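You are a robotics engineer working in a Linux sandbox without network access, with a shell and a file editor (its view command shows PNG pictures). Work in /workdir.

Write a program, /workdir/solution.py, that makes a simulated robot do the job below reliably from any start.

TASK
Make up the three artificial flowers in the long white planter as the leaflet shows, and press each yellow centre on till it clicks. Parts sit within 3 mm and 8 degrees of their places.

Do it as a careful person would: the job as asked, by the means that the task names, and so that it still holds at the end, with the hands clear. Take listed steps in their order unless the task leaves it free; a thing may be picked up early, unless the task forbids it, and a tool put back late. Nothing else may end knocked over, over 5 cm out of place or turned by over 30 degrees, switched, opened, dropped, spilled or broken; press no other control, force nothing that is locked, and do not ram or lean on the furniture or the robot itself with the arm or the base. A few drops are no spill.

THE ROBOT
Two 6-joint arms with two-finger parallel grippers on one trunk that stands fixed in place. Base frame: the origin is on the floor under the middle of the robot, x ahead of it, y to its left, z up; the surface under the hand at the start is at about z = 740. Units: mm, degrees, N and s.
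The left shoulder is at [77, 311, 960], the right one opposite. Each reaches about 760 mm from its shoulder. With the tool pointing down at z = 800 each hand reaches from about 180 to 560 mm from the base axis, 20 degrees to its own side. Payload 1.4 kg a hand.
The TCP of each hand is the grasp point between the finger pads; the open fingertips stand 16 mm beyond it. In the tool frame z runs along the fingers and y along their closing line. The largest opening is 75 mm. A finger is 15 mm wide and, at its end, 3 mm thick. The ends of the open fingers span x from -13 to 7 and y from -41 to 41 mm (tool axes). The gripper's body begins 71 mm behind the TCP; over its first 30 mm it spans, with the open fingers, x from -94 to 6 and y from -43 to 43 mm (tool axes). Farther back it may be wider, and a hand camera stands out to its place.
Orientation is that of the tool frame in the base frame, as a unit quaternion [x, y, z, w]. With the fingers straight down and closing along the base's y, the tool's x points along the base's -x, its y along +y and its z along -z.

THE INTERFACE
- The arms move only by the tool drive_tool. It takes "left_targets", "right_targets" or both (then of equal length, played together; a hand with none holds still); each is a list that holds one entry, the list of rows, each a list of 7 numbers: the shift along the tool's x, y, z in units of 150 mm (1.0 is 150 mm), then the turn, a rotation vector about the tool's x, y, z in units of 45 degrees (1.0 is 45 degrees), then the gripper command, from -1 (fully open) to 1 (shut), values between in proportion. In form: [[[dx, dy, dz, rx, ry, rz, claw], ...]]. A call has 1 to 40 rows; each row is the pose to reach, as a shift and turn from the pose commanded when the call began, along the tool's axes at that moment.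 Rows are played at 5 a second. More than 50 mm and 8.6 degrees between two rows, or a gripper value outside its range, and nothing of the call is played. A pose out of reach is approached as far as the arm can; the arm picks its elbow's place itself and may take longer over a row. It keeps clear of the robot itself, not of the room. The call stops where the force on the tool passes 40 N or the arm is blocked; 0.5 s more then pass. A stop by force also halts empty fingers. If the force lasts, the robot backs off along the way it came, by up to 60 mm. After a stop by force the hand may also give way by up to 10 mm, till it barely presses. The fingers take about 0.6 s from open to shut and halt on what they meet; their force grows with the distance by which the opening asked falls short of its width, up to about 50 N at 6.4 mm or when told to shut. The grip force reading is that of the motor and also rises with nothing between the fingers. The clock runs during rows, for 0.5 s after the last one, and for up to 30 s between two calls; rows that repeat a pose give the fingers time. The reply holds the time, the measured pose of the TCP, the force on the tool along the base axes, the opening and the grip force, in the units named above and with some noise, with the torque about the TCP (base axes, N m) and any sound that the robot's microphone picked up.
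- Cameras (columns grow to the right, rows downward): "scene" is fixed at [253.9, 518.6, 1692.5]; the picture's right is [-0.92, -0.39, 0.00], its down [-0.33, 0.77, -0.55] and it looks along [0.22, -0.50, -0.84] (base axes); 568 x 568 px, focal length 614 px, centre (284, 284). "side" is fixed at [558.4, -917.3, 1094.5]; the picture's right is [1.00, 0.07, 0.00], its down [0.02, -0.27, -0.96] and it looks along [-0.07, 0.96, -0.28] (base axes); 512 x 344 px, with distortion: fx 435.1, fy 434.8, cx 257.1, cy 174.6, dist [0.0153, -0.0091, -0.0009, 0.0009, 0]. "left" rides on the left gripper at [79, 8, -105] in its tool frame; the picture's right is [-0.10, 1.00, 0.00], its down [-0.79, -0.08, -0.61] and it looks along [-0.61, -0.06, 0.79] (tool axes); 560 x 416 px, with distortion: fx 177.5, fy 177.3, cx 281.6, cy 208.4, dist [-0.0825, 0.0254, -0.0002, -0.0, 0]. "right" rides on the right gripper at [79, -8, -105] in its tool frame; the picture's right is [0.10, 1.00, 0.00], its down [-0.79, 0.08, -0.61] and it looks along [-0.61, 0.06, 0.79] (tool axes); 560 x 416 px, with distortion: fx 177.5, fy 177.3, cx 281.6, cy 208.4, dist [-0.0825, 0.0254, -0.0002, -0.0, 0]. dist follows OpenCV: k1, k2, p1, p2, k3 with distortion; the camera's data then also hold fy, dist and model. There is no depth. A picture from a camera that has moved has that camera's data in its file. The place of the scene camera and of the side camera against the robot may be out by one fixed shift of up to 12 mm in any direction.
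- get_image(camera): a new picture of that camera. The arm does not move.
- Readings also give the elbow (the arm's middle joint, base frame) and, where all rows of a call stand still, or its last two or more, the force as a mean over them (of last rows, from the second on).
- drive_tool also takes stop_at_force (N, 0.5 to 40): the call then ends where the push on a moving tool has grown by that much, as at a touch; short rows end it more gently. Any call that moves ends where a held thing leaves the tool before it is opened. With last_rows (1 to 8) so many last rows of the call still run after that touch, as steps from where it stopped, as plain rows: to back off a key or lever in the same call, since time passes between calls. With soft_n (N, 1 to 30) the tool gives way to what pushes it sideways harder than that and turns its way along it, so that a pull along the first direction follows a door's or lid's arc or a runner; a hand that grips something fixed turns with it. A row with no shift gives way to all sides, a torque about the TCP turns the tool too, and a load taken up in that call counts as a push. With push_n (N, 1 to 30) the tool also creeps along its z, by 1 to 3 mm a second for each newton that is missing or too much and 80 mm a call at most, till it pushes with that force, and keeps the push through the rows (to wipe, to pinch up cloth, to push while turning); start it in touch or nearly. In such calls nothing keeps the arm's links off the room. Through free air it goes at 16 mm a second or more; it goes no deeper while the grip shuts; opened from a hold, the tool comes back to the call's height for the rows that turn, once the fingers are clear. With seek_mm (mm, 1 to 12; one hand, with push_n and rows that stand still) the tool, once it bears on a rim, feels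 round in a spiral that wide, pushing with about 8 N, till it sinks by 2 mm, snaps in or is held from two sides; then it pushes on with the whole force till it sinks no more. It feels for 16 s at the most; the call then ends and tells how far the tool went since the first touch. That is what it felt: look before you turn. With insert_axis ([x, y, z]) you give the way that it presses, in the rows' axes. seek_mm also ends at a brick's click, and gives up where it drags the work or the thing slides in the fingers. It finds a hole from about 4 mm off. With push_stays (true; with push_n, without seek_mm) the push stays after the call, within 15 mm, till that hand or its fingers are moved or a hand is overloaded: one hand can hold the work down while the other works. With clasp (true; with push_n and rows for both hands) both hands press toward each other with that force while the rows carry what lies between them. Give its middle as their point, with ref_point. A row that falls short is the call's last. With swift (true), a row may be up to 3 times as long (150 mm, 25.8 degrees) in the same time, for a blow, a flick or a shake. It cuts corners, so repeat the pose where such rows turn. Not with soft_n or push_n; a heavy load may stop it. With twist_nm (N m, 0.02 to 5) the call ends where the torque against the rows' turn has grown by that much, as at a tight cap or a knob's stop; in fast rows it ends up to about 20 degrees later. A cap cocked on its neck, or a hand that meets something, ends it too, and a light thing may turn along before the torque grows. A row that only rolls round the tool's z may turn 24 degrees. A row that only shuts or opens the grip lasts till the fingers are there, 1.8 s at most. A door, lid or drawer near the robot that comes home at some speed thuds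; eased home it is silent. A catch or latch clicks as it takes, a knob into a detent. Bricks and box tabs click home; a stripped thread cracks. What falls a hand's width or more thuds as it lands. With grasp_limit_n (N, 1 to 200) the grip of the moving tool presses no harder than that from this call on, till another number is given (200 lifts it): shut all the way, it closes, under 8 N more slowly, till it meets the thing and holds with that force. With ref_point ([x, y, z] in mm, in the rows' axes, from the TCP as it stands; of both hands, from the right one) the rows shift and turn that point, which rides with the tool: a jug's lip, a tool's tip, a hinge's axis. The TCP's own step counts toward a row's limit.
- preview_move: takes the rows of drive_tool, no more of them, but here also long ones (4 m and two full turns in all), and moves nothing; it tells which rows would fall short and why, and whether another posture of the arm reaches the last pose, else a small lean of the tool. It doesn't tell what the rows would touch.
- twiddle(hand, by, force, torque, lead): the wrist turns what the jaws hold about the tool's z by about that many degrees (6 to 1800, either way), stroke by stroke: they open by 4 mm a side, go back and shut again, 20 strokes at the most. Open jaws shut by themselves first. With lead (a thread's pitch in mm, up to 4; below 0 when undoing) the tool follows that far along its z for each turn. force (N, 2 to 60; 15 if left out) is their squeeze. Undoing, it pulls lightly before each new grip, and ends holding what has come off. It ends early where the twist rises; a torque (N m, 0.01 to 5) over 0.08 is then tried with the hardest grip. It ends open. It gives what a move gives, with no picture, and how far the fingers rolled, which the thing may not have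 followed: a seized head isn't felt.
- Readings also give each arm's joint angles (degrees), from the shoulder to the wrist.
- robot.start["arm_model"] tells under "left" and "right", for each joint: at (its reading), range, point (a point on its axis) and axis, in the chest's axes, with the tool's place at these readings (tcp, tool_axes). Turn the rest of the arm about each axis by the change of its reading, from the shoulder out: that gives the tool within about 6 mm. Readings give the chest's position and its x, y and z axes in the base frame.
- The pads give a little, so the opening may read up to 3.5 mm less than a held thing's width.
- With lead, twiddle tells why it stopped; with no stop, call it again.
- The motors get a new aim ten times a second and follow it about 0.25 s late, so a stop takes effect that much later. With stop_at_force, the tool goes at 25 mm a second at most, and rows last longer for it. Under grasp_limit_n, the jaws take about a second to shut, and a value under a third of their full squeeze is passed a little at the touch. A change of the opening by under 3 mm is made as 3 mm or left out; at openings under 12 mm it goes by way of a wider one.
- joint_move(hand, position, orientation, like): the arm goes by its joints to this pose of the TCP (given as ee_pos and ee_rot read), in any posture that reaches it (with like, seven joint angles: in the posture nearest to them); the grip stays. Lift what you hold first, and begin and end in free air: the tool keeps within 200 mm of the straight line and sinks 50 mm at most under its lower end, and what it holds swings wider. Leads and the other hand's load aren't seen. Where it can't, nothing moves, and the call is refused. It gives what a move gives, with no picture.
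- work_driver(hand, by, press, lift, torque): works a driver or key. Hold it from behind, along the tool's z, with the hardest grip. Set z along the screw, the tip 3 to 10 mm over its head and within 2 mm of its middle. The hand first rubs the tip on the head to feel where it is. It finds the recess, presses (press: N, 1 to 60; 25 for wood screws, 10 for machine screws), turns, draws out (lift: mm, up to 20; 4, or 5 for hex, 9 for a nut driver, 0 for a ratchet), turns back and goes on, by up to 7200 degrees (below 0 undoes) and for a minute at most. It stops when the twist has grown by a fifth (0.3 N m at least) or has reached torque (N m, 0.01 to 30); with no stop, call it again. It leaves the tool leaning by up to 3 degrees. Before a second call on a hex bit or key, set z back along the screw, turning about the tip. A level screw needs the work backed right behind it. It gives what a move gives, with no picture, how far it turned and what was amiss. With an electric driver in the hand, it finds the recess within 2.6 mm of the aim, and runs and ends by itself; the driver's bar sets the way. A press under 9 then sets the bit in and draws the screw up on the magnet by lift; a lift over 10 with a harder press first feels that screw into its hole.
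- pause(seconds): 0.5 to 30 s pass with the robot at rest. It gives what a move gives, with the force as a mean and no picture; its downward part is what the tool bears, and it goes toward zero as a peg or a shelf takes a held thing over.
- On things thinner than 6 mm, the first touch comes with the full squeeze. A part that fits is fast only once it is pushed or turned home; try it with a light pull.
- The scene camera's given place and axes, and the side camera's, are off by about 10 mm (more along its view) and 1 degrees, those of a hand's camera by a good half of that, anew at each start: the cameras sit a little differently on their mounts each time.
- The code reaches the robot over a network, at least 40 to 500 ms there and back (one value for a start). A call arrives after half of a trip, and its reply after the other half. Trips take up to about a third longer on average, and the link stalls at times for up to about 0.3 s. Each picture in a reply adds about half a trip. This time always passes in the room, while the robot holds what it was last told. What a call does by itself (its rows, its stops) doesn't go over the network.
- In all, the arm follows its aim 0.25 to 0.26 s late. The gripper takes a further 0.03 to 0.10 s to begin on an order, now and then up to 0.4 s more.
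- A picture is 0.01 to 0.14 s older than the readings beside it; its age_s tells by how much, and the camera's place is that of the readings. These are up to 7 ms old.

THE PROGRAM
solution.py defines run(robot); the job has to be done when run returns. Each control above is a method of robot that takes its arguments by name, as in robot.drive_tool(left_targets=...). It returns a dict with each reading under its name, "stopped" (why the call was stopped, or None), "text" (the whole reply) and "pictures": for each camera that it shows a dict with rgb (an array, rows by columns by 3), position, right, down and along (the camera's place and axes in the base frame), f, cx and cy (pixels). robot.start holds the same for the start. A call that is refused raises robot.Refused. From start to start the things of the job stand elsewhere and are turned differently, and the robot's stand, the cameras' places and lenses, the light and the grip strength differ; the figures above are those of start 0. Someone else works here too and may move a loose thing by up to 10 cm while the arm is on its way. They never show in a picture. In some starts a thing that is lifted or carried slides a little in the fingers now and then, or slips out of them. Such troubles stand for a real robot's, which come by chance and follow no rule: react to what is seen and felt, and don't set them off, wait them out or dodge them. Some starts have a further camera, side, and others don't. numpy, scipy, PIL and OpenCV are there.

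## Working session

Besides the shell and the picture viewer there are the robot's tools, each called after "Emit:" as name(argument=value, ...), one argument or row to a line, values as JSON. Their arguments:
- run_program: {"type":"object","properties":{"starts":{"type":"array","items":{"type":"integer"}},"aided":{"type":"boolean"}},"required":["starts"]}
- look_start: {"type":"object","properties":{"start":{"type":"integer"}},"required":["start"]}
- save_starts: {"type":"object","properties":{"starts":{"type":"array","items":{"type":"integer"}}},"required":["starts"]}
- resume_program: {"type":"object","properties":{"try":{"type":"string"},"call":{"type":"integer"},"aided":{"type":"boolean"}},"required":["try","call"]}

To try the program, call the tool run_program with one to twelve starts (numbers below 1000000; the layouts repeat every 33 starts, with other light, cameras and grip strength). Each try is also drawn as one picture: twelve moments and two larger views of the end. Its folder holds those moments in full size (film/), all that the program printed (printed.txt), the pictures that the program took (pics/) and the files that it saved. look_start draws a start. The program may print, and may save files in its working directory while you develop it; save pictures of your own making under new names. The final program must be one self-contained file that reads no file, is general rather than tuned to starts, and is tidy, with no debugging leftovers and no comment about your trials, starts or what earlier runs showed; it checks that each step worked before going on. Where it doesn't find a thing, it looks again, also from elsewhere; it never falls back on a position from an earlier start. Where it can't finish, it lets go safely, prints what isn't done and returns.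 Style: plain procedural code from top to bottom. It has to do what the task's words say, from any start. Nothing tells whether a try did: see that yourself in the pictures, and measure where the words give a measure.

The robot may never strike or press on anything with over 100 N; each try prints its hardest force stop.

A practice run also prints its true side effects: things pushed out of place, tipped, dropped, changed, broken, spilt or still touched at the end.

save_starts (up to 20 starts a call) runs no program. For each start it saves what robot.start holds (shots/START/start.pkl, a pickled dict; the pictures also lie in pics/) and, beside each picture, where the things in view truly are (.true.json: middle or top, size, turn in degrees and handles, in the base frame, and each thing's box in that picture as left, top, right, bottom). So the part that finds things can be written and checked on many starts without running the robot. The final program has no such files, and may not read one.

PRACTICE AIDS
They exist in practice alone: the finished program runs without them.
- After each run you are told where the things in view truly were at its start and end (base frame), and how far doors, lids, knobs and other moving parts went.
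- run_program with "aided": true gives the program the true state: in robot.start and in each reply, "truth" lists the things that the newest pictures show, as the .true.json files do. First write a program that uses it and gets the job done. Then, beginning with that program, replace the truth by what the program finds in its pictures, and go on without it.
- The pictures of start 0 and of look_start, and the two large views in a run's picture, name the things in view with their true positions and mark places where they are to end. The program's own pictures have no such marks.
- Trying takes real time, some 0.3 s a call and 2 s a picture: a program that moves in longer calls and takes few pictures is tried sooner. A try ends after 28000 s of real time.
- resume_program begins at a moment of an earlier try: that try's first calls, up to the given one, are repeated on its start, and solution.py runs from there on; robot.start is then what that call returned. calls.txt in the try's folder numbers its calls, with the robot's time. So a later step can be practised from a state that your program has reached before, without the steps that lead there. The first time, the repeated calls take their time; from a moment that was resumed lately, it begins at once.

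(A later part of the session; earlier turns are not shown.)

```bash
cd /workdir && cat src/a_geom.py src/c0_const.py src/b_see.py
```

```text
import cv2
import numpy as np
from scipy.ndimage import gaussian_filter1d, map_coordinates
from scipy.spatial.transform import Rotation

UP = np.array([0.0, 0.0, 1.0])
DRIVEN = [0, 1, 3, 4, 5, 6]          # the six real joints among the seven readings


# ---------------------------------------------------------------- geometry

def unit(v):
    return v / np.linalg.norm(v, axis=-1, keepdims=True)


def turn(vector):
    """Rotation matrix of a rotation vector in degrees."""
    return cv2.Rodrigues(np.radians(np.asarray(vector, float)))[0]


def turn_of(matrix):
    return np.degrees(Rotation.from_matrix(matrix).as_rotvec())


def along(yaw):
    return np.array([np.cos(np.radians(yaw)), np.sin(np.radians(yaw)), 0.0])


def bearing(v):
    return np.degrees(np.arctan2(v[1], v[0]))


def wrap(angle, period=360.0):
    return (angle + period / 2) % period - period / 2


def attitude(heading, pitch):
    """Tool axes with level jaws, the fingers raised by pitch from straight down."""
    return turn([0, 0, heading]) @ turn([0, -pitch, 0]) @ np.diag([-1.0, 1.0, -1.0])


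def placed(pose, points):
    """Points of a thing that stands at pose (x, y, yaw), in the base frame."""
    return np.asarray(points, float) @ turn([0, 0, pose[2]]).T + [pose[0], pose[1], 0.0]


def forward(arm, q):
    """Tool position, tool axes, and the Jacobians (per degree) of position and turn."""
    model = arm["model"]
    rot, shift, points, axes = np.eye(3), arm["chest"].copy(), [], []
    for angle, i in zip(q, DRIVEN):
        axis, point = unit(np.array(model["axis"][i])), np.array(model["point"][i])
        points.append(rot @ point + shift)
        axes.append(rot @ axis)
        step = turn(axis * (angle - model["at"][i]))
        shift = shift + rot @ (point - step @ point)
        rot = rot @ step
    tcp = rot @ model["tcp"] + shift
    axes = np.array(axes)
    return tcp, rot @ arm["tool_axes"], np.radians(np.cross(axes, tcp - np.array(points))).T, axes.T


def inverse(arm, tcp, axes, q):
    """Joint angles near q for a tool pose, and by how much they miss it."""
    q = np.array(q, float)
    for _ in range(60):
        at, rot, jp, jr = forward(arm, q)
        miss = np.r_[tcp - at, 3.0 * turn_of(axes @ rot.T)]
        if np.linalg.norm(miss) < 0.003:
            break
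        jac = np.vstack([jp, 3.0 * jr])
        step = np.linalg.solve(jac.T @ jac + 0.005 * np.eye(6), jac.T @ miss)
        q = np.clip(q + step * min(1.0, 12.0 / np.abs(step).max()), *arm["limits"].T)
    return q, np.linalg.norm(miss)


# ---------------------------------------------------------------- pictures

def make_view(picture):
    rgb = picture["rgb"].astype(np.float32)
    fy = picture.get("fy", picture["f"])
    return {"rgb": rgb, "soft": cv2.GaussianBlur(rgb, (0, 0), 0.8),
            "f": np.array([picture["f"], fy]), "c": np.array([picture["cx"], picture["cy"]]),
            "dist": np.array(picture.get("dist", np.zeros(5)), float),
            "at": np.array(picture["position"], float),
            "axes": np.array([picture["right"], picture["down"], picture["along"]], float).T}


def project(view, points):
    """Pixels of base-frame points; points behind or far beside the camera land outside."""
    local = (np.asarray(points, float) - view["at"]) @ view["axes"]
    depth = np.maximum(local[..., 2], 1.0)
    x, y = local[..., 0] / depth, local[..., 1] / depth
    k1, k2, p1, p2, k3 = view["dist"]
    r2 = np.minimum(x * x + y * y, 9.0)
    gain = 1 + r2 * (k1 + r2 * (k2 + r2 * k3))
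    u = x * gain + 2 * p1 * x * y + p2 * (r2 + 2 * x * x)
    v = y * gain + 2 * p2 * x * y + p1 * (r2 + 2 * y * y)
    pixels = np.stack([u, v], -1) * view["f"] + view["c"]
    return np.where(local[..., 2:] > 1.0, pixels, -1e4)


def rays(view, pixels):
    """Unit directions, in the base frame, through pixels."""
    (fx, fy), (cx, cy) = view["f"], view["c"]
    matrix = np.array([[fx, 0, cx], [0, fy, cy], [0, 0, 1.0]])
    flat = cv2.undistortPointsIter(np.asarray(pixels, float).reshape(-1, 1, 2), matrix, view["dist"],
                                   None, None, (cv2.TERM_CRITERIA_COUNT, 25, 0))[:, 0]
    out = unit(np.c_[flat, np.ones(len(flat))] @ view["axes"].T)
    return out.reshape(np.shape(pixels)[:-1] + (3,))


def on_level(view, pixels, z):
    way = rays(view, pixels)
    return view["at"] + way * ((z - view["at"][2]) / way[..., 2:])


def in_picture(view, pixels, margin=3):
    height, width = view["rgb"].shape[:2]
    return ((pixels >= margin) & (pixels <= [width - 1 - margin, height - 1 - margin])).all(-1)


def sample(image, pixels):
    where = [pixels[..., 1], pixels[..., 0]]
    if image.ndim == 2:
        return map_coordinates(image, where, order=1, mode="nearest")
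    return np.stack([map_coordinates(image[..., k], where, order=1, mode="nearest")
                     for k in range(image.shape[2])], -1)


def ramp(x, low, high):
    return np.clip((x - low) / (high - low), 0.0, 1.0)


# ---------------------------------------------------------------- the things and the robot

TABLE_Z, RIM_Z, FOAM_Z = 740.0, 801.0, 797.0
THINGS = {
    "planter": {"half": [98.0, 28.6], "rim": [102.2, 32.15], "top": FOAM_Z, "colour": "green",
                "yaw": -90, "side": (-350, 300)},
    "stem board": {"half": [100.0, 105.0], "top": 762.0, "colour": "wood", "yaw": 0, "side": (0, 650)},
    "ring board": {"half": [85.0, 105.0], "top": 748.0, "colour": "wood", "yaw": 0, "side": (-650, -30)},
}

BAND = np.array([0.45, 1.7, 1.1, 1.2, 0.9, 0.8])      # degrees by which friction lets a joint trail
SAG = np.array([0.0, 0.3, 0.15, 0.1, 0.0, 0.0])       # degrees by which a joint rests past its command
SHOULDER = np.eye(6)[1]
KICK = np.array([1.3, 1.3, 1.3, 1.55, 1.25, 1.3])     # bands by which a pulse has to lead to move a joint
GIVE = 0.46                                           # share of the rest of a pulse that the joint follows

# An arm's state: what its readings miss, where its camera sits and where the things stand.
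OFFSET, DRIFT, MOUNT, LEAN = slice(0, 6), slice(6, 12), slice(12, 15), slice(15, 18)
POSE = {"planter": slice(18, 21), "stem board": slice(21, 24), "ring board": slice(24, 27)}
SPREAD = np.r_[0.1, 1.5, 1.5, 3, 2, 3, [0.35] * 6, 7, 5, 8, 0.5, 0.5, 0.5, [25, 25, 8] * 3]
BEAD, STEM, SUNK = 78.0, 151.0, 43.5
DEBUG = True




def balance(view, white):
    """Takes the camera's colour cast out and adds how green, wooden and so on each pixel is."""
    for key in ("rgb", "soft"):
        view[key] = view[key] * (white.mean() / white).astype(np.float32)
    r, g, b = np.moveaxis(view["soft"], -1, 0)
    warm = (r - b) / (r + 8)
    view["green"] = ramp((g - np.maximum(r, b)) / (g + 8), 0.05, 0.16)
    view["yellow"] = ramp((g - b) / (g + 8), 0.52, 0.68) * ramp((r - g) / (r + 8), -0.05, 0.03)
    view["pink"] = ramp((r - g) / (r + 8), 0.3, 0.42) * ramp((b - g) / (r + 8), 0.0, 0.08)
    view["wood"] = (ramp(warm, 0.12, 0.22) * ramp((r - g) / (r + 8), 0.03, 0.1) * ramp(r, 35, 55)
                    * ramp((g - b) / (g + 8), 0.03, 0.1) * ramp((g - b) / (g + 8), 0.62, 0.52))


def outline(kind, pose, eye):
    """Points round a thing's coloured face as seen from eye, with their outward directions."""
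    thing = THINGS[kind]
    eye = turn([0, 0, -pose[2]]) @ (eye - [pose[0], pose[1], 0.0])
    sides = [(0, 1), (1, 1), (0, -1), (1, -1)]
    reach, level = [], []
    for axis, sign in sides:
        half, z = thing["half"][axis], thing["top"]
        if kind == "planter":
            rim = thing["rim"][axis]
            half = min(half, rim + (rim - sign * eye[axis]) * (RIM_Z - z) / max(eye[2] - RIM_Z, 5.0))
        elif sign * eye[axis] > half:
            z = TABLE_Z
        reach.append(half)
        level.append(z)
    points, outward = [], []
    for k, (axis, sign) in enumerate(sides):
        low, high = -reach[3 - axis] + 5, reach[1 - axis] - 5
        side = np.zeros((max(int((high - low) / 4), 2), 3))
        side[:, axis], side[:, 2] = sign * reach[k], level[k]
        side[:, 1 - axis] = np.linspace(low, high, len(side))
        points.append(side)
        outward.append(np.tile(sign * np.eye(3)[axis], (len(side), 1)))
    return np.vstack(points), np.vstack(outward)


def peak(values):
    """Index, with its fraction, and height of the highest value in each row."""
    k = np.clip(values.argmax(1), 1, values.shape[1] - 2)
    a, b, c = (values[np.arange(len(k)), k + d] for d in (-1, 0, 1))
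    return k + np.clip(0.5 * (a - c) / np.minimum(a - 2 * b + c, -1e-6), -1, 1), b


def find_outline(view, kind, pose, reach):
    """Where the outline's points really are in the picture: (points, pixels, normals)."""
    points, outward = outline(kind, pose, view["at"])
    pixels = project(view, placed(pose, points))
    tangent = unit(project(view, placed(pose, points + np.cross(UP, outward))) - pixels + 1e-9)
    normal = np.c_[tangent[:, 1], -tangent[:, 0]]
    normal *= np.sign(((project(view, placed(pose, points + outward)) - pixels) * normal).sum(1))[:, None]
    steps = np.arange(-reach - 2, reach + 2.01, 0.5)
    line = pixels[:, None] + steps[:, None] * normal[:, None]
    colour = sample(view[THINGS[kind]["colour"]], line)
    blue = sample(view["soft"][..., 2], line)
    inside, outside = slice(0, -8), slice(8, None)
    fits = colour[:, inside] * (1 - colour[:, outside]) * ramp(blue[:, outside] / (blue[:, inside] + 5), 1.1, 1.4)
    rise = blue[:, 5:-3] - blue[:, 3:-5]
    if reach > 4:
        fits *= fits[:, ::-1].cumsum(1)[:, ::-1] < 9
    index, strength = peak(rise * (gaussian_filter1d(fits, 1.5, axis=1) if reach > 3 else fits.max(1)[:, None]))
    found = pixels + (index * 0.5 - reach)[:, None] * normal
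    good = (strength > 4) & (fits.max(1) > 0.4) & in_picture(view, found, 5) & (index > 0.5) & (index < 4 * reach - 0.5)
    return points[good], (found - 0.24 * normal)[good], normal[good], int(in_picture(view, pixels, 5).sum())


def search(view, kind):
    """Best match (x, y, yaw) of a thing's coloured face anywhere on the table, and its score."""
    thing, cell = THINGS[kind], 4.0
    xs, ys = np.arange(250, 860, cell), np.arange(*thing["side"], cell)
    grid = np.stack([*np.meshgrid(xs, ys, indexing="ij"), np.full((len(xs), len(ys)), thing["top"])], -1)
    pixels = project(view, grid)
    seen = in_picture(view, pixels)
    value = (sample(view[thing["colour"]], pixels) * seen).astype(np.float32)
    offsets = np.stack(np.meshgrid(*[np.arange(-44, 45) * cell] * 2, indexing="ij"), -1)
    best = (-1.0, None)
    for yaw in np.arange(-45, 46, 5.0) + thing["yaw"]:
        beyond = (np.abs(offsets @ turn([0, 0, yaw])[:2, :2]) - thing["half"]).max(-1)
        face, band = beyond < 0, (beyond > 4) & (beyond < 28)
        score = cv2.filter2D(value, -1, (face / face.sum() - band / band.sum()).astype(np.float32),
                             borderType=cv2.BORDER_CONSTANT)
        i, j = np.unravel_index(score.argmax(), score.shape)
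        if score[i, j] > best[0]:
            best = (score[i, j], np.array([xs[i], ys[j], yaw]))
    return best[1], best[0]
```

```bash
cd /workdir && cat src/d_move.py src/e_look.py src/f_glide.py
```

```text
# ---------------------------------------------------------------- moving an arm

def read(arm, reply):
    """Takes an arm's readings from a reply."""
    hand = arm["hand"]
    axes = Rotation.from_quat(reply[hand + "_ee_rot"]).as_matrix()
    rough = np.array(reply[hand + "_joint angles"], float)[DRIVEN]
    arm["q"] = inverse(arm, np.array(reply[hand + "_ee_pos"], float), axes, rough)[0]
    arm["width"] = reply[hand + "_width"]
    arm["force"] = np.array(reply[hand + "_ft_force"], float)


def make_arm(robot, hand):
    model = robot.start["arm_model"][hand]
    arm = {"robot": robot, "hand": hand, "model": model, "side": 1 if hand == "left" else -1,
           "chest": np.array(robot.start["chest position"], float),
           "tool_axes": Rotation.from_matrix(np.array(model["tool_axes"]).T).as_matrix(),
           "limits": np.array([model["range"][i] for i in DRIVEN], float), "claw": -1.0,
           "lead": np.array([BAND - SAG, -BAND - SAG]), "kick": np.array([KICK, KICK])}
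    read(arm, robot.start)
    arm["command"] = arm["q"].copy()
    view, (tcp, axes) = make_view(robot.start["pictures"][hand]), forward(arm, arm["q"])[:2]
    arm["eye"] = (view["at"] - tcp) @ axes
    arm["eye_axes"] = Rotation.from_matrix(axes.T @ view["axes"]).as_matrix()
    arm["state"], arm["cov"], arm["found"] = np.zeros(len(SPREAD)), np.diag(SPREAD ** 2), set()
    return arm


def play(arm, commands, **options):
    """Sends joint commands as rows; steps that are too long for one row are split."""
    poses = [forward(arm, arm["command"])[:2]]
    steps = [arm["command"]]
    for command in commands:
        at, axes = forward(arm, command)[:2]
        count = int(max(np.linalg.norm(at - poses[-1][0]) / 46, np.linalg.norm(turn_of(axes @ poses[-1][1].T)) / 8)) + 1
        for q in np.linspace(steps[-1], command, count + 1)[1:]:
            steps.append(q)
            poses.append(forward(arm, q)[:2])
    for first in range(0, len(steps) - 1, 40):
        origin, frame = poses[first]
        rows = [[*map(float, (at - origin) @ frame / 150), *map(float, turn_of(frame.T @ axes) / 45), arm["claw"]]
                for at, axes in poses[first + 1:first + 41]]
        reply = arm["robot"].drive_tool(**{arm["hand"] + "_targets": [rows]}, **options)
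        read(arm, reply)
        arm["command"] = steps[first + len(rows)]
        if reply["stopped"]:
            break
    return reply


def anchor(arm, q):
    """Sets the command anew, in absolute terms."""
    at, axes = forward(arm, q)[:2]
    reply = arm["robot"].joint_move(hand=arm["hand"], position=at.tolist(),
                                    orientation=Rotation.from_matrix(axes).as_quat().tolist(),
                                    like=np.insert(q, 2, 0.0).tolist())
    read(arm, reply)
    arm["command"] = np.array(q, float)
    return reply


# ---------------------------------------------------------------- knowing where things are

def tool_of(arm, q=None, state=None):
    """True position and axes of the tool at joint readings q."""
    q, state = arm["q"] if q is None else q, arm["state"] if state is None else state
    return forward(arm, q + state[OFFSET] + state[DRIFT])[:2]


def aimed(arm, view, state=None):
    """The view with the camera where the arm's state puts it."""
    state = arm["state"] if state is None else state
    tcp, axes = tool_of(arm, view["q"], state)
    return dict(view, tcp=tcp, tool=axes, at=tcp + axes @ (arm["eye"] + state[MOUNT]),
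                axes=axes @ turn(state[LEAN]) @ arm["eye_axes"])


def photo(arm):
    view = make_view(arm["robot"].get_image(camera=arm["hand"])["pictures"][arm["hand"]])
    axes = view["axes"] @ arm["eye_axes"].T
    view["q"] = inverse(arm, view["at"] - axes @ arm["eye"], axes, arm["q"])[0]
    if "white" in arm:
        balance(view, arm["white"])
    return aimed(arm, view)


def improve(prior, cov, state, misses, noise, outlier):
    """A few robust Gauss-Newton steps on an arm's state; returns it with its covariance."""
    known = np.linalg.inv(cov)
    for _ in range(3):
        miss = misses(state)
        jac = np.array([(misses(state + step) - miss) / 0.01 for step in 0.01 * np.eye(len(state))]).T
        weight = 1 / (1 + (miss / outlier) ** 2) / noise ** 2
        normal = known + jac.T @ (jac * weight[:, None])
        state = state - np.linalg.solve(normal, known @ (state - prior) + jac.T @ (weight * miss))
    return state, np.linalg.inv(normal)


def loosen(cov, part, spread):
    """The covariance with one part of the state taken as unknown again."""
    cov = cov.copy()
    cov[part, :], cov[:, part] = 0.0, 0.0
    cov[part, part] = np.diag(np.square(spread))
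    return cov


def fit_outline(arm, view, kind, prior, cov, reaches):
    """The arm's state fitted to a thing's outline, and the share of that outline that agrees."""
    state = prior
    for reach in reaches:
        points, found, normal, total = find_outline(aimed(arm, view, state), kind, state[POSE[kind]], reach)
        if len(points) < 25:
            return prior, cov, 0.0

        def misses(x):
            return ((project(aimed(arm, view, x), placed(x[POSE[kind]], points)) - found) * normal).sum(1)

        state, fitted = improve(prior, cov, state, misses, *[max(reach / 3, 0.7)] * 2)
    return state, fitted, (np.abs(misses(state)) < 0.9).sum() / total


def locate(arm, view, kind):
    """Finds a thing in a view, near its last place or else anywhere; tells whether it did."""
    prior, cov = arm["state"].copy(), loosen(arm["cov"], DRIFT, SPREAD[DRIFT])
    prior[DRIFT], part, share = 0.0, POSE[kind], 0.0
    if kind in arm["found"]:
        cov[part, part] += np.diag([4.0, 4.0, 1.0]) ** 2
        state, fitted, share = fit_outline(arm, view, kind, prior, cov, (12, 7, 4, 2))
    if share < 0.6:
        prior[part], score = search(aimed(arm, view, prior), kind)
        cov = loosen(cov, part, SPREAD[part])
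        prior[part] = fit_outline(arm, view, kind, prior, cov, (24, 16, 12))[0][part]
        prior[part.stop - 1] = THINGS[kind]["yaw"] + wrap(prior[part.stop - 1] - THINGS[kind]["yaw"], 90)
        again = fit_outline(arm, view, kind, prior, cov, (20, 12, 7, 4, 2))
        if score > 0.25 and again[2] > share + 0.05:
            state, fitted, share = again
    if share < 0.42:
        return False
    arm["state"], arm["cov"] = state, fitted
    arm["found"].add(kind)
    arm["share"] = share
    return True


def find_fingertips(view):
    """Pixels of the two fingertips, which have to stand out against the bare table."""
    soft = view["soft"]
    grey = soft.mean(2)
    cx, cy = np.round(view["c"]).astype(int)
    body = np.median(grey[-50:-5, cx - 15:cx + 15])
    bright = np.percentile(grey[cy - 90:cy, cx - 90:cx + 90], 80)
    dark = (grey < body + 0.3 * (bright - body)) & (soft.max(2) - soft.min(2) < 0.3 * grey + 3)
    dark[:cy - 60], dark[:, :cx - 110], dark[:, cx + 110:] = False, False, False
    labels = cv2.connectedComponents(cv2.morphologyEx(dark.astype(np.uint8), cv2.MORPH_OPEN, np.ones((3, 3))))[1]
    hand = labels == np.bincount(labels[-50:-5, cx - 15:cx + 15].ravel(), minlength=2)[1:].argmax() + 1
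    ys, xs = np.nonzero(hand)
    tips = []
    for side in (xs < cx, xs >= cx):
        if not side.any():
            return None
        y = ys[side].min()
        x = int(xs[side][ys[side] <= y + 1].mean())
        rows, columns = np.arange(y + 2, y + 12), np.arange(x - 14, x + 15)
        patch = grey[rows][:, columns]
        weight = ramp(patch, np.percentile(patch, 75) * 0.8, np.percentile(patch, 75) * 0.55)
        middle = np.polyfit(rows, (weight * columns).sum(1) / (weight.sum(1) + 1e-6), 1)
        down = np.arange(y + 4, y - 7, -0.25)
        profile = sample(grey, np.c_[np.polyval(middle, down), down])
        half = (profile[0] + np.median(profile[-8:])) / 2
        k = max(np.argmax(profile > half), 1)
        row = np.interp(half, profile[k - 1:k + 1], down[k - 1:k + 1])
        tips.append([np.polyval(middle, row), row])
    return np.array(tips)


def fit_mount(arm, view):
    """Tells the camera's true place on the hand from the open fingertips."""
    found = find_fingertips(view)
    if found is None:
        return False
    tips = np.array([[5.0, side * (arm["width"] + 3.5) / 2, 16.0] for side in (-1, 1)])

    def misses(x):
        seen = aimed(arm, view, x)
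        return (project(seen, seen["tcp"] + tips @ seen["tool"].T) - found).ravel()

    state, cov = improve(arm["state"], arm["cov"], arm["state"], misses, 0.5, np.inf)
    if np.abs(misses(state)).max() > 1.5 or np.abs(state[MOUNT]).max() > 30:
        return False
    arm["state"], arm["cov"] = state, cov
    return True


# ---------------------------------------------------------------- moving against the joints' friction

def solve(arm, tcp, axes, q):
    """The joint readings at which the tool truly has a pose, and by how much they miss it."""
    offset = arm["state"][OFFSET] + arm["state"][DRIFT]
    q, miss = inverse(arm, np.asarray(tcp, float), axes, q + offset)
    return q - offset, miss


def led(arm, q, way):
    """The command that brings joints to q when they move up (way 1), down (-1) or rest (0)."""
    up, down = arm["lead"]
    return q + (up + down) / 2 + way * (up - down) / 2


def follow(arm, path, free=True, **options):
    """Takes the joints through a list of readings and lets them rest; in free air it learns their friction."""
    steps = np.diff([arm["q"], *path], axis=0)
    way = np.clip(steps / 0.02, -1, 1) * (np.abs(steps).sum(0) > 0.15)
    commands = list(led(arm, path, way))
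    reply = play(arm, commands + [commands[-1]] * 2 + [led(arm, path[-1], 0)], **options)
    if free and not reply["stopped"]:
        for side, sign in enumerate((1, -1)):
            sure = (way[-3:] * sign > 0.99).all(0) & (steps[-6:].sum(0) * sign > 1.0)
            arm["lead"][side] += 0.3 * sure * np.clip(path[-1] - arm["q"], -0.6, 0.6)
    return reply


def line(arm, poses, speed):
    """Joint readings, a row apart, along straight lines through poses (tcp, axes)."""
    (at, now), path = tool_of(arm), [arm["q"]]
    for k, (tcp, axes) in enumerate(poses):
        twist = turn_of(axes @ now.T)
        count = int(np.ceil(max(np.linalg.norm(tcp - at), 4 * np.linalg.norm(twist), 0.1) / (speed * 0.2)))
        shares = np.arange(1, count + 1) / count
        if k == len(poses) - 1 and speed > 60:
            shares = np.r_[shares[:-1], 1 - 0.45 / count, 1 - 0.12 / count, 1]
        for share in shares:
            q, miss = solve(arm, at + share * (tcp - at), turn(share * twist) @ now, path[-1])
            path.append(q)
            if miss > 1:
                print("MISS", miss, tcp)
        at, now = np.asarray(tcp, float), axes
    return np.array(path[1:])


def glide(arm, *poses, speed=160.0, **options):
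    return follow(arm, line(arm, poses, speed), **options)


def set_claw(arm, opening, **options):
    arm["claw"] = float(1 - opening / 37.5)
    return play(arm, [arm["command"]] * 2, **options)


def radial(arm, point):
    """The heading at which the wrist stays straight."""
    return bearing(np.asarray(point)[:2] - arm["model"]["point"][0][:2])


def rest(arm):
    return play(arm, [led(arm, arm["q"], 0)])


def levers(arm, point):
    """How far a point that rides with the tool goes for a degree of each joint."""
    tcp, _, shifts, turns = forward(arm, arm["q"] + arm["state"][OFFSET] + arm["state"][DRIFT])
    return shifts + np.radians(np.cross(turns.T, point - tcp)).T


def nudge(arm, step):
    """Moves joints by a fraction of a degree with one short pulse, which gets past their friction."""
    way = np.sign(step) * (np.abs(step) > 0.03)
    kick = np.where(way > 0, *arm["kick"])
    return play(arm, [led(arm, arm["q"] + way * np.abs(step) / GIVE, way * kick), led(arm, arm["q"] + step, 0)])


def dip(arm, depth, speed=15.0):
    """Lowers the tool by the shoulder alone, so that the other joints stay as they are."""
    step = SHOULDER * depth / -levers(arm, tool_of(arm)[0])[2, 1]
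    way = SHOULDER * np.sign(depth)
    start = arm["command"] + SHOULDER * (led(arm, arm["q"], 0) - arm["command"])
    lead = led(arm, np.zeros(6), way) - led(arm, np.zeros(6), 0)
    count = int(abs(depth) / speed / 0.2) + 1
    return play(arm, [start + lead + step * min(k / count, 1) for k in range(count + 3)] + [start + step])
```

```bash
cd /workdir && cat src/g_parts.py src/h_steps.py src/x_dev.py
```

```text
# ---------------------------------------------------------------- seeing the parts

def sideways(view, point, axis=UP):
    """The direction square to an axis and to the line of sight; it points to the viewer's right."""
    return unit(np.cross(point - view["at"], axis))


def strip(view, image, foot, top, across):
    """The picture along a line from foot to top, a row to the millimetre, at these offsets across it."""
    line = np.linspace(foot, top, int(np.linalg.norm(top - foot)) + 1)
    pixels = project(view, line[:, None] + across[:, None] * sideways(view, foot, top - foot))
    return sample(image, pixels), in_picture(view, pixels)


def find_bar(view, foot, top, width, reach, lean):
    """Ends of the dark green bar near the line from foot to top, and how much of it shows."""
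    step = 0.25
    across = np.arange(-reach - width, reach + width + 0.01, step)
    colour, seen = strip(view, view["soft"], foot, top, across)
    level = np.sqrt(colour + 4)
    edge = np.linalg.norm(np.gradient(level, step, axis=1), axis=2) * seen
    r, g, b = np.moveaxis(colour, -1, 0)
    inner = np.maximum(ramp((g - b) / (g + 8), 0.08, 0.25) * ramp(g - r, 0, 5), ramp(g, 45, 25))
    k = int(round(width / 2 / step))
    bar = np.sqrt(np.roll(edge, k, 1) * np.roll(edge, -k, 1))
    bar = (np.tanh(bar / 0.8) * inner * np.exp(-edge / (bar + 0.1)))[:, 2 * k:-2 * k]
    across, rows = across[2 * k:-2 * k], np.linspace(-0.5, 0.5, len(bar))
    slopes = np.arange(-lean, lean + 0.01, 0.5)
    sums = [map_coordinates(bar, np.broadcast_arrays(np.arange(len(bar))[:, None], np.arange(len(across))
                                                     + rows[:, None] * slope / step), order=1).mean(0) for slope in slopes]
    i, j = np.unravel_index(np.argmax(sums), np.shape(sums))
    fit, full = np.array([slopes[i], across[j]]), np.arange(edge.shape[1]) * step - reach - width
    for window in (1.5, 1.0):
        sides = []
        for sign in (-1, 1):
            near = np.abs(full - np.polyval(fit, rows)[:, None] - sign * max(width / 2, 1.7)) < window
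            index, height = peak(edge * near)
            index, height = np.where(near[np.arange(len(rows)), np.round(index).astype(int)], [peak_at(edge, index), height], 0)
            sides.append((index * step - reach - width, height))
        middle = (sides[0][0] + sides[1][0]) / 2
        weight = np.tanh(np.minimum(sides[0][1], sides[1][1])) * ramp(np.abs(sides[1][0] - sides[0][0] - width), 1.6, 0.8)
        for scale in (0.6, 0.3, 0.3):
            w = weight / (1 + ((middle - np.polyval(fit, rows)) / scale) ** 2)
            terms = np.c_[rows, np.ones(len(rows))]
            fit = fit + np.linalg.solve(terms.T @ (terms * w[:, None]) + 0.02 * np.eye(2), terms.T @ (w * (middle - terms @ fit)))
    side = sideways(view, foot, top - foot)
    return foot + np.polyval(fit, -0.5) * side, top + np.polyval(fit, 0.5) * side, np.max(sums)


def peak_at(values, index):
    """The nearest true summit to index in each row."""
    k = np.clip(np.round(index).astype(int), 1, values.shape[1] - 2)
    a, b, c = (values[np.arange(len(k)), k + d] for d in (-1, 0, 1))
    return k + np.clip(0.5 * (a - c) / np.minimum(a - 2 * b + c, -1e-6), -1, 1)


def find_hole(view, hole):
    """Middle of the dark hole near a point on the foam, or None."""
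    span = np.arange(-9, 9.1, 0.4)
    grid = hole + np.stack([*np.meshgrid(span, span), np.zeros((len(span),) * 2)], -1)
    pixels = project(view, grid)
    green = sample(view["soft"][..., 1], pixels)
    foam, darkest = np.median(green), green.min()
    if darkest > 0.6 * foam or not in_picture(view, pixels[8:-8, 8:-8]).all():
        return None
    weight = ramp(green, darkest + 0.35 * (foam - darkest), darkest + 0.1 * (foam - darkest))
    return (grid * weight[..., None]).sum((0, 1)) / weight.sum()


def meet(views, points):
    """The point that two views see in the directions of these points."""
    squares = [np.eye(3) - np.outer(*[unit(point - view["at"])] * 2) for view, point in zip(views, points)]
    return np.linalg.solve(sum(squares), sum(square @ point for square, point in zip(squares, points)))


def carried(view, pose, into):
    """A view from a frame in which the planter stands at pose, in the frame where it stands at into."""
    spin = turn([0, 0, into[2] - pose[2]])
    return dict(view, at=spin @ (view["at"] - [*pose[:2], 0]) + [*into[:2], 0], axes=spin @ view["axes"])


def plumb(views, bars, z):
    """Where, at height z, the line runs that two views see as these bars."""
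    normals = np.array([unit(np.cross(bar[0] - view["at"], bar[1] - view["at"])) for view, bar in zip(views, bars)])
    offsets = np.array([normal @ view["at"] for normal, view in zip(normals, views)])
    return np.r_[np.linalg.solve(normals[:, :2], offsets - normals[:, 2] * z), z]


def find_bead(view, foot, top):
    """Height of the bead on the stem that runs from foot to top, and how clearly it shows."""
    across = np.array([-8.0, -4.7, 4.7, 8.0])
    colour, seen = strip(view, view["soft"], foot, top, across)
    level = np.sqrt(colour + 4)
    step = np.minimum(*(np.linalg.norm(level[:, k] - level[:, k + 1], axis=1) for k in (0, 2))) * seen.all(1)
    dark = -level[:, 1:3, 1].mean(1)
    bump = gaussian_filter1d(dark, 1.5) - gaussian_filter1d(dark, 6.0)
    index, strength = peak((bump * np.tanh(step / 2))[None])
    return foot[2] + (top[2] - foot[2]) * index[0] / (len(colour) - 1), strength[0]


# ---------------------------------------------------------------- the steps

def both_views(arm, helper):
    """Pictures of both hands' cameras, in the working arm's frame."""
    planter = POSE["planter"]
    return [photo(arm), carried(photo(helper), helper["state"][planter], arm["state"][planter])]


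def sight_stem(arm, helper, hole, held):
    """Where the held stem's foot is, which way it points and where the hole is; None if not seen."""
    views = both_views(arm, helper)
    tcp, axes = views[0]["tcp"], views[0]["tool"]
    foot, up = tcp + axes @ held["point"], axes @ held["up"]
    bars = [find_bar(view, foot + 6 * up, foot + 68 * up, 7.0, 14, 10) for view in views]
    holes = [find_hole(view, hole) for view in views]
    if DEBUG:
        held["views"] = views
    if min(bar[2] for bar in bars) < 0.35 or any(h is None for h in holes):
        print("not seen", [bar[2] for bar in bars], holes)
        return None
    low, high = plumb(views, bars, foot[2] + 55), plumb(views, bars, foot[2] + 92)
    beads = [find_bead(views[1], low, high)]
    low, high = plumb(views, bars, beads[0][0] - 9), plumb(views, bars, beads[0][0] + 9)
    beads.insert(0, find_bead(views[0], low, high))
    up = unit(high - low)
    foot = low + up * ((beads[0][0] - low[2]) / up[2] - BEAD)
    held["point"], held["up"] = (foot - tcp) @ axes, up @ axes
    ways = np.array([sideways(view, hole) for view in views])
    hole = np.r_[np.linalg.solve(ways[:, :2], (ways * holes).sum(1)), hole[2]]
    if DEBUG:
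        print("   bars %.2f %.2f" % (bars[0][2], bars[1][2]), "beads", np.ravel(beads), end=" ")
    return foot, up, hole


def align(arm, sight, gap, tolerance):
    """Brings a held part to where a dip of the shoulder sets it on its target; returns the gap left, or None."""
    asked, lost = None, 0
    for _ in range(14):
        seen = sight()
        if seen is None:
            lost, asked = lost + 1, None
            if lost == 2:
                return None
            dip(arm, -5)
            continue
        point, up, target = seen
        lever = levers(arm, point)
        fall = lever[:, 1] / -lever[2, 1]
        height = point[2] - target[2]
        miss = (target - point - fall * height)[:2]
        lean = turn_of(Rotation.align_vectors([UP], [up])[0].as_matrix())
        step = np.r_[0, 0, 0, np.linalg.solve((lever[:2] + np.outer(fall[:2], lever[2]))[:, 3:5], miss), 0]
        if DEBUG:
            print("miss", miss, "h %.1f" % height, "lean", lean[:2])
        if asked is not None:
            for side, sign in enumerate((1, -1)):
                small = (asked * sign > 0.03) & (asked * sign < 0.7)
                arm["kick"][side] += small * np.clip(0.6 * sign * step, -0.1, 0.1)
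            arm["kick"] = np.clip(arm["kick"], KICK - 0.3, KICK + 0.3)
        asked = None
        if np.linalg.norm(miss) < tolerance and height > 1.5:
            return height
        excess = height + lever[2] @ step - gap
        if np.linalg.norm(miss) > 6 or np.linalg.norm(lean) > 4 or abs(height - gap) > 10:
            tcp, axes = tool_of(arm)
            goal = target - fall * gap + turn(lean) @ (tcp - point)
            glide(arm, (goal + 8 * UP, turn(lean) @ axes), (goal, turn(lean) @ axes), speed=40)
            continue
        if abs(excess) > 4.5:
            dip(arm, excess)
        asked = step * (np.abs(step) * np.linalg.norm(lever[:2], axis=0) > 0.5 * tolerance)
        nudge(arm, asked)
    return None

import pickle, time
np.set_printoptions(linewidth=200, suppress=True, precision=1)
DATA = {}
def truth(reply, name, near=None):
    T = [t for t in reply.get("truth", []) if name in t["name"]]
    if near is not None and T:
        T = [min(T, key=lambda t: np.linalg.norm(np.array(t["centre"])[:len(near)] - near))]
    return [(t["centre"], t["yaw"], t["tilt"]) for t in T]
def keep(name, arm, view=None):
    view = photo(arm) if view is None else view
    slim = {k: view[k] for k in ("f", "c", "dist", "at", "axes", "q", "tcp", "tool")}
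    slim["rgb"] = np.clip(view["rgb"], 0, 255).astype("u1")
    slim["state"] = arm["state"].copy(); slim["width"] = arm["width"]; slim["hand"] = arm["hand"]
    pickle.dump(slim, open(name + ".pkl", "wb"))
    return view
class Counted:
    def __init__(s, robot, n=0): s.r = robot; s.n = n; s.start = robot.start; s.last = robot.start; s.Refused = robot.Refused
    def __getattr__(s, name):
        def call(**kw):
            s.n += 1; s.last = getattr(s.r, name)(**kw); return s.last
        return call
def checkpoint(name, rb, *arms):
    pickle.dump((rb.n, [{k: v for k, v in a.items() if k != "robot"} for a in arms]), open(f"ck_{name}.pkl", "wb"))
    print("CHECKPOINT", name, "call", rb.n, "t", rb.last.get("t"))
def camera_pose(arm, eye, heading, pitch):
    axes = attitude(heading, pitch)
    return np.asarray(eye, float) - axes @ (arm["eye"] + arm["state"][MOUNT]), axes
def spot(arm, kind, point):
    return placed(arm["state"][POSE[kind]], point)
def prepare(arm):
    s = arm["side"]
    anchor(arm, solve(arm, [340, s * 300, 990], attitude(0, 10), arm["q"])[0])
    glide(arm, (np.array([310, s * 140, 900.]), attitude(-s * 35, 0)))
    view = photo(arm)
    arm["white"] = np.median(view["rgb"][100:180, 240:320].reshape(-1, 3), 0); balance(view, arm["white"])
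    print("mount", fit_mount(arm, view), arm["state"][12:18]); keep(arm["hand"] + "_mount", arm, view)
    glide(arm, (np.array([400, s * 280, 990.]), attitude(-s * 10, 20)))
    view = photo(arm)
    print([locate(arm, view, k) for k in ("planter", "stem board" if s > 0 else "ring board")], arm["state"][:6], arm["state"][18:])

def restore(robot, run, name):
    n, arms = pickle.loads(CK)
    rb = Counted(robot, n)
    for a in arms: a["robot"] = rb
    return rb, *arms
def see(arm, kind, name=None):
    v = photo(arm); ok = locate(arm, v, kind); v = aimed(arm, v)
    print(arm["hand"], kind, ok, "%.2f" % arm.get("share", 0), arm["state"][POSE[kind]], arm["state"][DRIFT])
    if name: keep(name, arm, v)
    return v
def watch(arm, target, view_dir, dist, dz, off, pitch):
    pose = camera_pose(arm, target - dist * along(view_dir) + [0, 0, dz], view_dir - arm["side"] * -off, pitch)
    arm["claw"] = 0.9
    return glide(arm, pose)
LOG=[]
_play=play
def play(arm,commands,**o):
    r=_play(arm,commands,**o); LOG.append((arm['hand'],arm['command'].copy(),arm['q'].copy(),arm['force'],np.array(r[arm['hand']+'_moment']),r['t'])); return r
def dump(): pickle.dump(LOG,open('LOG.pkl','wb'))
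def stem(rb,L,R,k):
    y=70*(k-1); p=spot(L,'stem board',[60,y,848]); h=radial(L,p); A=attitude(h,55); L['claw']=0.0
    glide(L,(p-150*along(h)+[0,0,100],A),(p-150*along(h)+[0,0,30],A)); see(L,'stem board'); p=spot(L,'stem board',[60,y,848])
    glide(L,(p-50*along(h),A),(p,A),speed=90); print('at',tool_of(L)[0]-p, turn_of(tool_of(L)[1]@A.T))
    r=set_claw(L,0); print(L['width'],truth(r,'stem',p)); p,A2=tool_of(L); held={'point':(744-p[2])*UP@A2,'up':UP@A2}
    hole=spot(L,'planter',[-y,0,FOAM_Z]); h=radial(L,hole); B=attitude(h,55)
    glide(L,(p+[0,0,25],A),speed=50,free=False)
    r=glide(L,(p+[0,0,85],A),(hole+[0,0,104+25]-50*along(h),B))
    see(L,'planter'); hole=spot(L,'planter',[-y,0,FOAM_Z])
    watch(R,spot(R,'planter',[-y,0,FOAM_Z]),h+80,240,170,40,45); see(R,'planter')
    glide(L,(hole+[0,0,104+20],B),(hole+[0,0,104+10],B),speed=70)
    def sight():
        s=sight_stem(L,R,hole,held)
        return s and (s[0],s[1],s[2]-.3*along(h))
    for attempt in range(4):
        gap=align(L,sight,9,.35); print('gap',gap,truth(rb.last,'stem',hole),'t',rb.last.get('t'))
        keep(f'st{k}_a',L,held['views'][0]); keep(f'st{k}_w',R,held['views'][1])
        if gap is None: continue
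        p=tool_of(L)[0]; r=dip(L,gap+12); print('dip',tool_of(L)[0]-p,truth(r,'stem',hole),truth(r,'planter'))
        q,A=tool_of(L)
        if p[2]-q[2]>gap+4: break
        print('MISSED'); dip(L,-10)
    else: dump(); raise SystemExit
    r=glide(L,(np.r_[q[:2],p[2]-gap-SUNK+3],A),speed=30,free=False); print('down',tool_of(L)[0]-p,truth(r,'stem',hole),truth(r,'planter'),L['force'])
    r=set_claw(L,25); print('open',truth(r,'stem',hole)); q,A=tool_of(L)
    r=glide(L,(q-50*along(h)+[0,0,10],A),(q-90*along(h)+[0,0,80],A),speed=120); print('end',truth(r,'stem',hole),truth(r,'planter'),r['t'],L['lead'].ravel())
CORNER=np.array([6.,0,16])
def cpose(point,h,pitch):
    A=attitude(h,pitch); return np.asarray(point,float)-A@CORNER,A
def corner(arm):
    p,A=tool_of(arm); return p+A@CORNER
def pick(arm,board,local,h,pitch,opening,name,limit):
    rb=arm['robot']; p=spot(arm,board,local); arm['claw']=1-opening/37.5
    glide(arm,cpose(p-70*along(h)+[0,0,150],h,pitch),cpose(p-70*along(h)+[0,0,70],h,pitch)); see(arm,board)
    p=spot(arm,board,local)+along(h)
    glide(arm,cpose(p+[0,0,45],h,pitch),cpose(p+[0,0,24],h,pitch),speed=90); keep(arm['tag']+'_p0',arm)
    glide(arm,cpose(p,h,pitch),speed=40); print('at',(corner(arm)-p)@turn([0,0,h])); keep(arm['tag']+'_p1',arm); print('  before',truth(rb.last,name,p))
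    set_claw(arm,0,grasp_limit_n=limit); play(arm,[arm['command']]*3)
    c=corner(arm); glide(arm,cpose(c+[0,0,25],h,pitch),speed=50,free=False); keep(arm['tag']+'_p2',arm); print('  lifted',arm['width'],truth(rb.last,name,corner(arm)),corner(arm)-c)
    return c
TOP=[904.5,924.5,904.5]
def thread(W,H,k,name,c,hp,h,pitch,below,half,depth,opening):
    rb=W['robot']; tag=W['tag']; local=[70*(1-k),0,TOP[k]]; p=spot(W,'planter',local)
    glide(W,cpose(np.r_[c[:2],900],hp,pitch),cpose(p-60*along(h)+[0,0,60],h,pitch)); see(W,'planter'); p=spot(W,'planter',local)
    yaw=H['state'][POSE['planter']][2]; t=spot(H,'planter',local); H['claw']=.9
    if H['hand']=='right': glide(H,camera_pose(H,t-190*along(yaw+150)+[0,0,(925-t[2])*.5],yaw+115,75))
    else: glide(H,camera_pose(H,t-165*along(yaw+30)+[0,0,125],yaw+65,50))
    glide(W,cpose(p+[0,0,below+24],h,pitch),cpose(p+[0,0,below+12],h,pitch),speed=70)
    def sight():
        keep(tag+'_w',H); keep(tag+'_a',W); q=corner(W)
        P=truth(rb.last,name,q)[0]; S=truth(rb.last,'stem',np.r_[q[:2],840])[0]; print('   ',P,S,q,end=' ')
        d=np.array(S[0])+[0,0,75.5]-np.array(P[0])+[0,0,half]; q=q-[0,0,below]
        return q,UP,q+d
    gap=align(W,sight,9,.6); print('gap',gap)
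    if gap is None: gap=9
    for d in depth:
        q=corner(W); r=dip(W,d+gap); gap=0; keep(tag+f'_d{d}',H); keep(tag+f'_e{d}',W)
        print('dip',d,corner(W)-q,truth(rb.last,name,corner(W)),truth(rb.last,'stem',np.r_[q[:2],840]),truth(rb.last,'planter'),W['force'],r['text'][-60:].replace('\n',' '))
    set_claw(W,opening); q=corner(W); glide(W,cpose(q+[0,0,15]-20*along(h),h,pitch),cpose(q+[0,0,50]-70*along(h),h,pitch),speed=90)
    keep(tag+'_x',W); keep(tag+'_y',H); print('end',truth(rb.last,name,q),truth(rb.last,'stem',np.r_[q[:2],840]),truth(rb.last,'planter'))
    glide(W,cpose(np.r_[(q-90*along(h))[:2],970],h,pitch))
```

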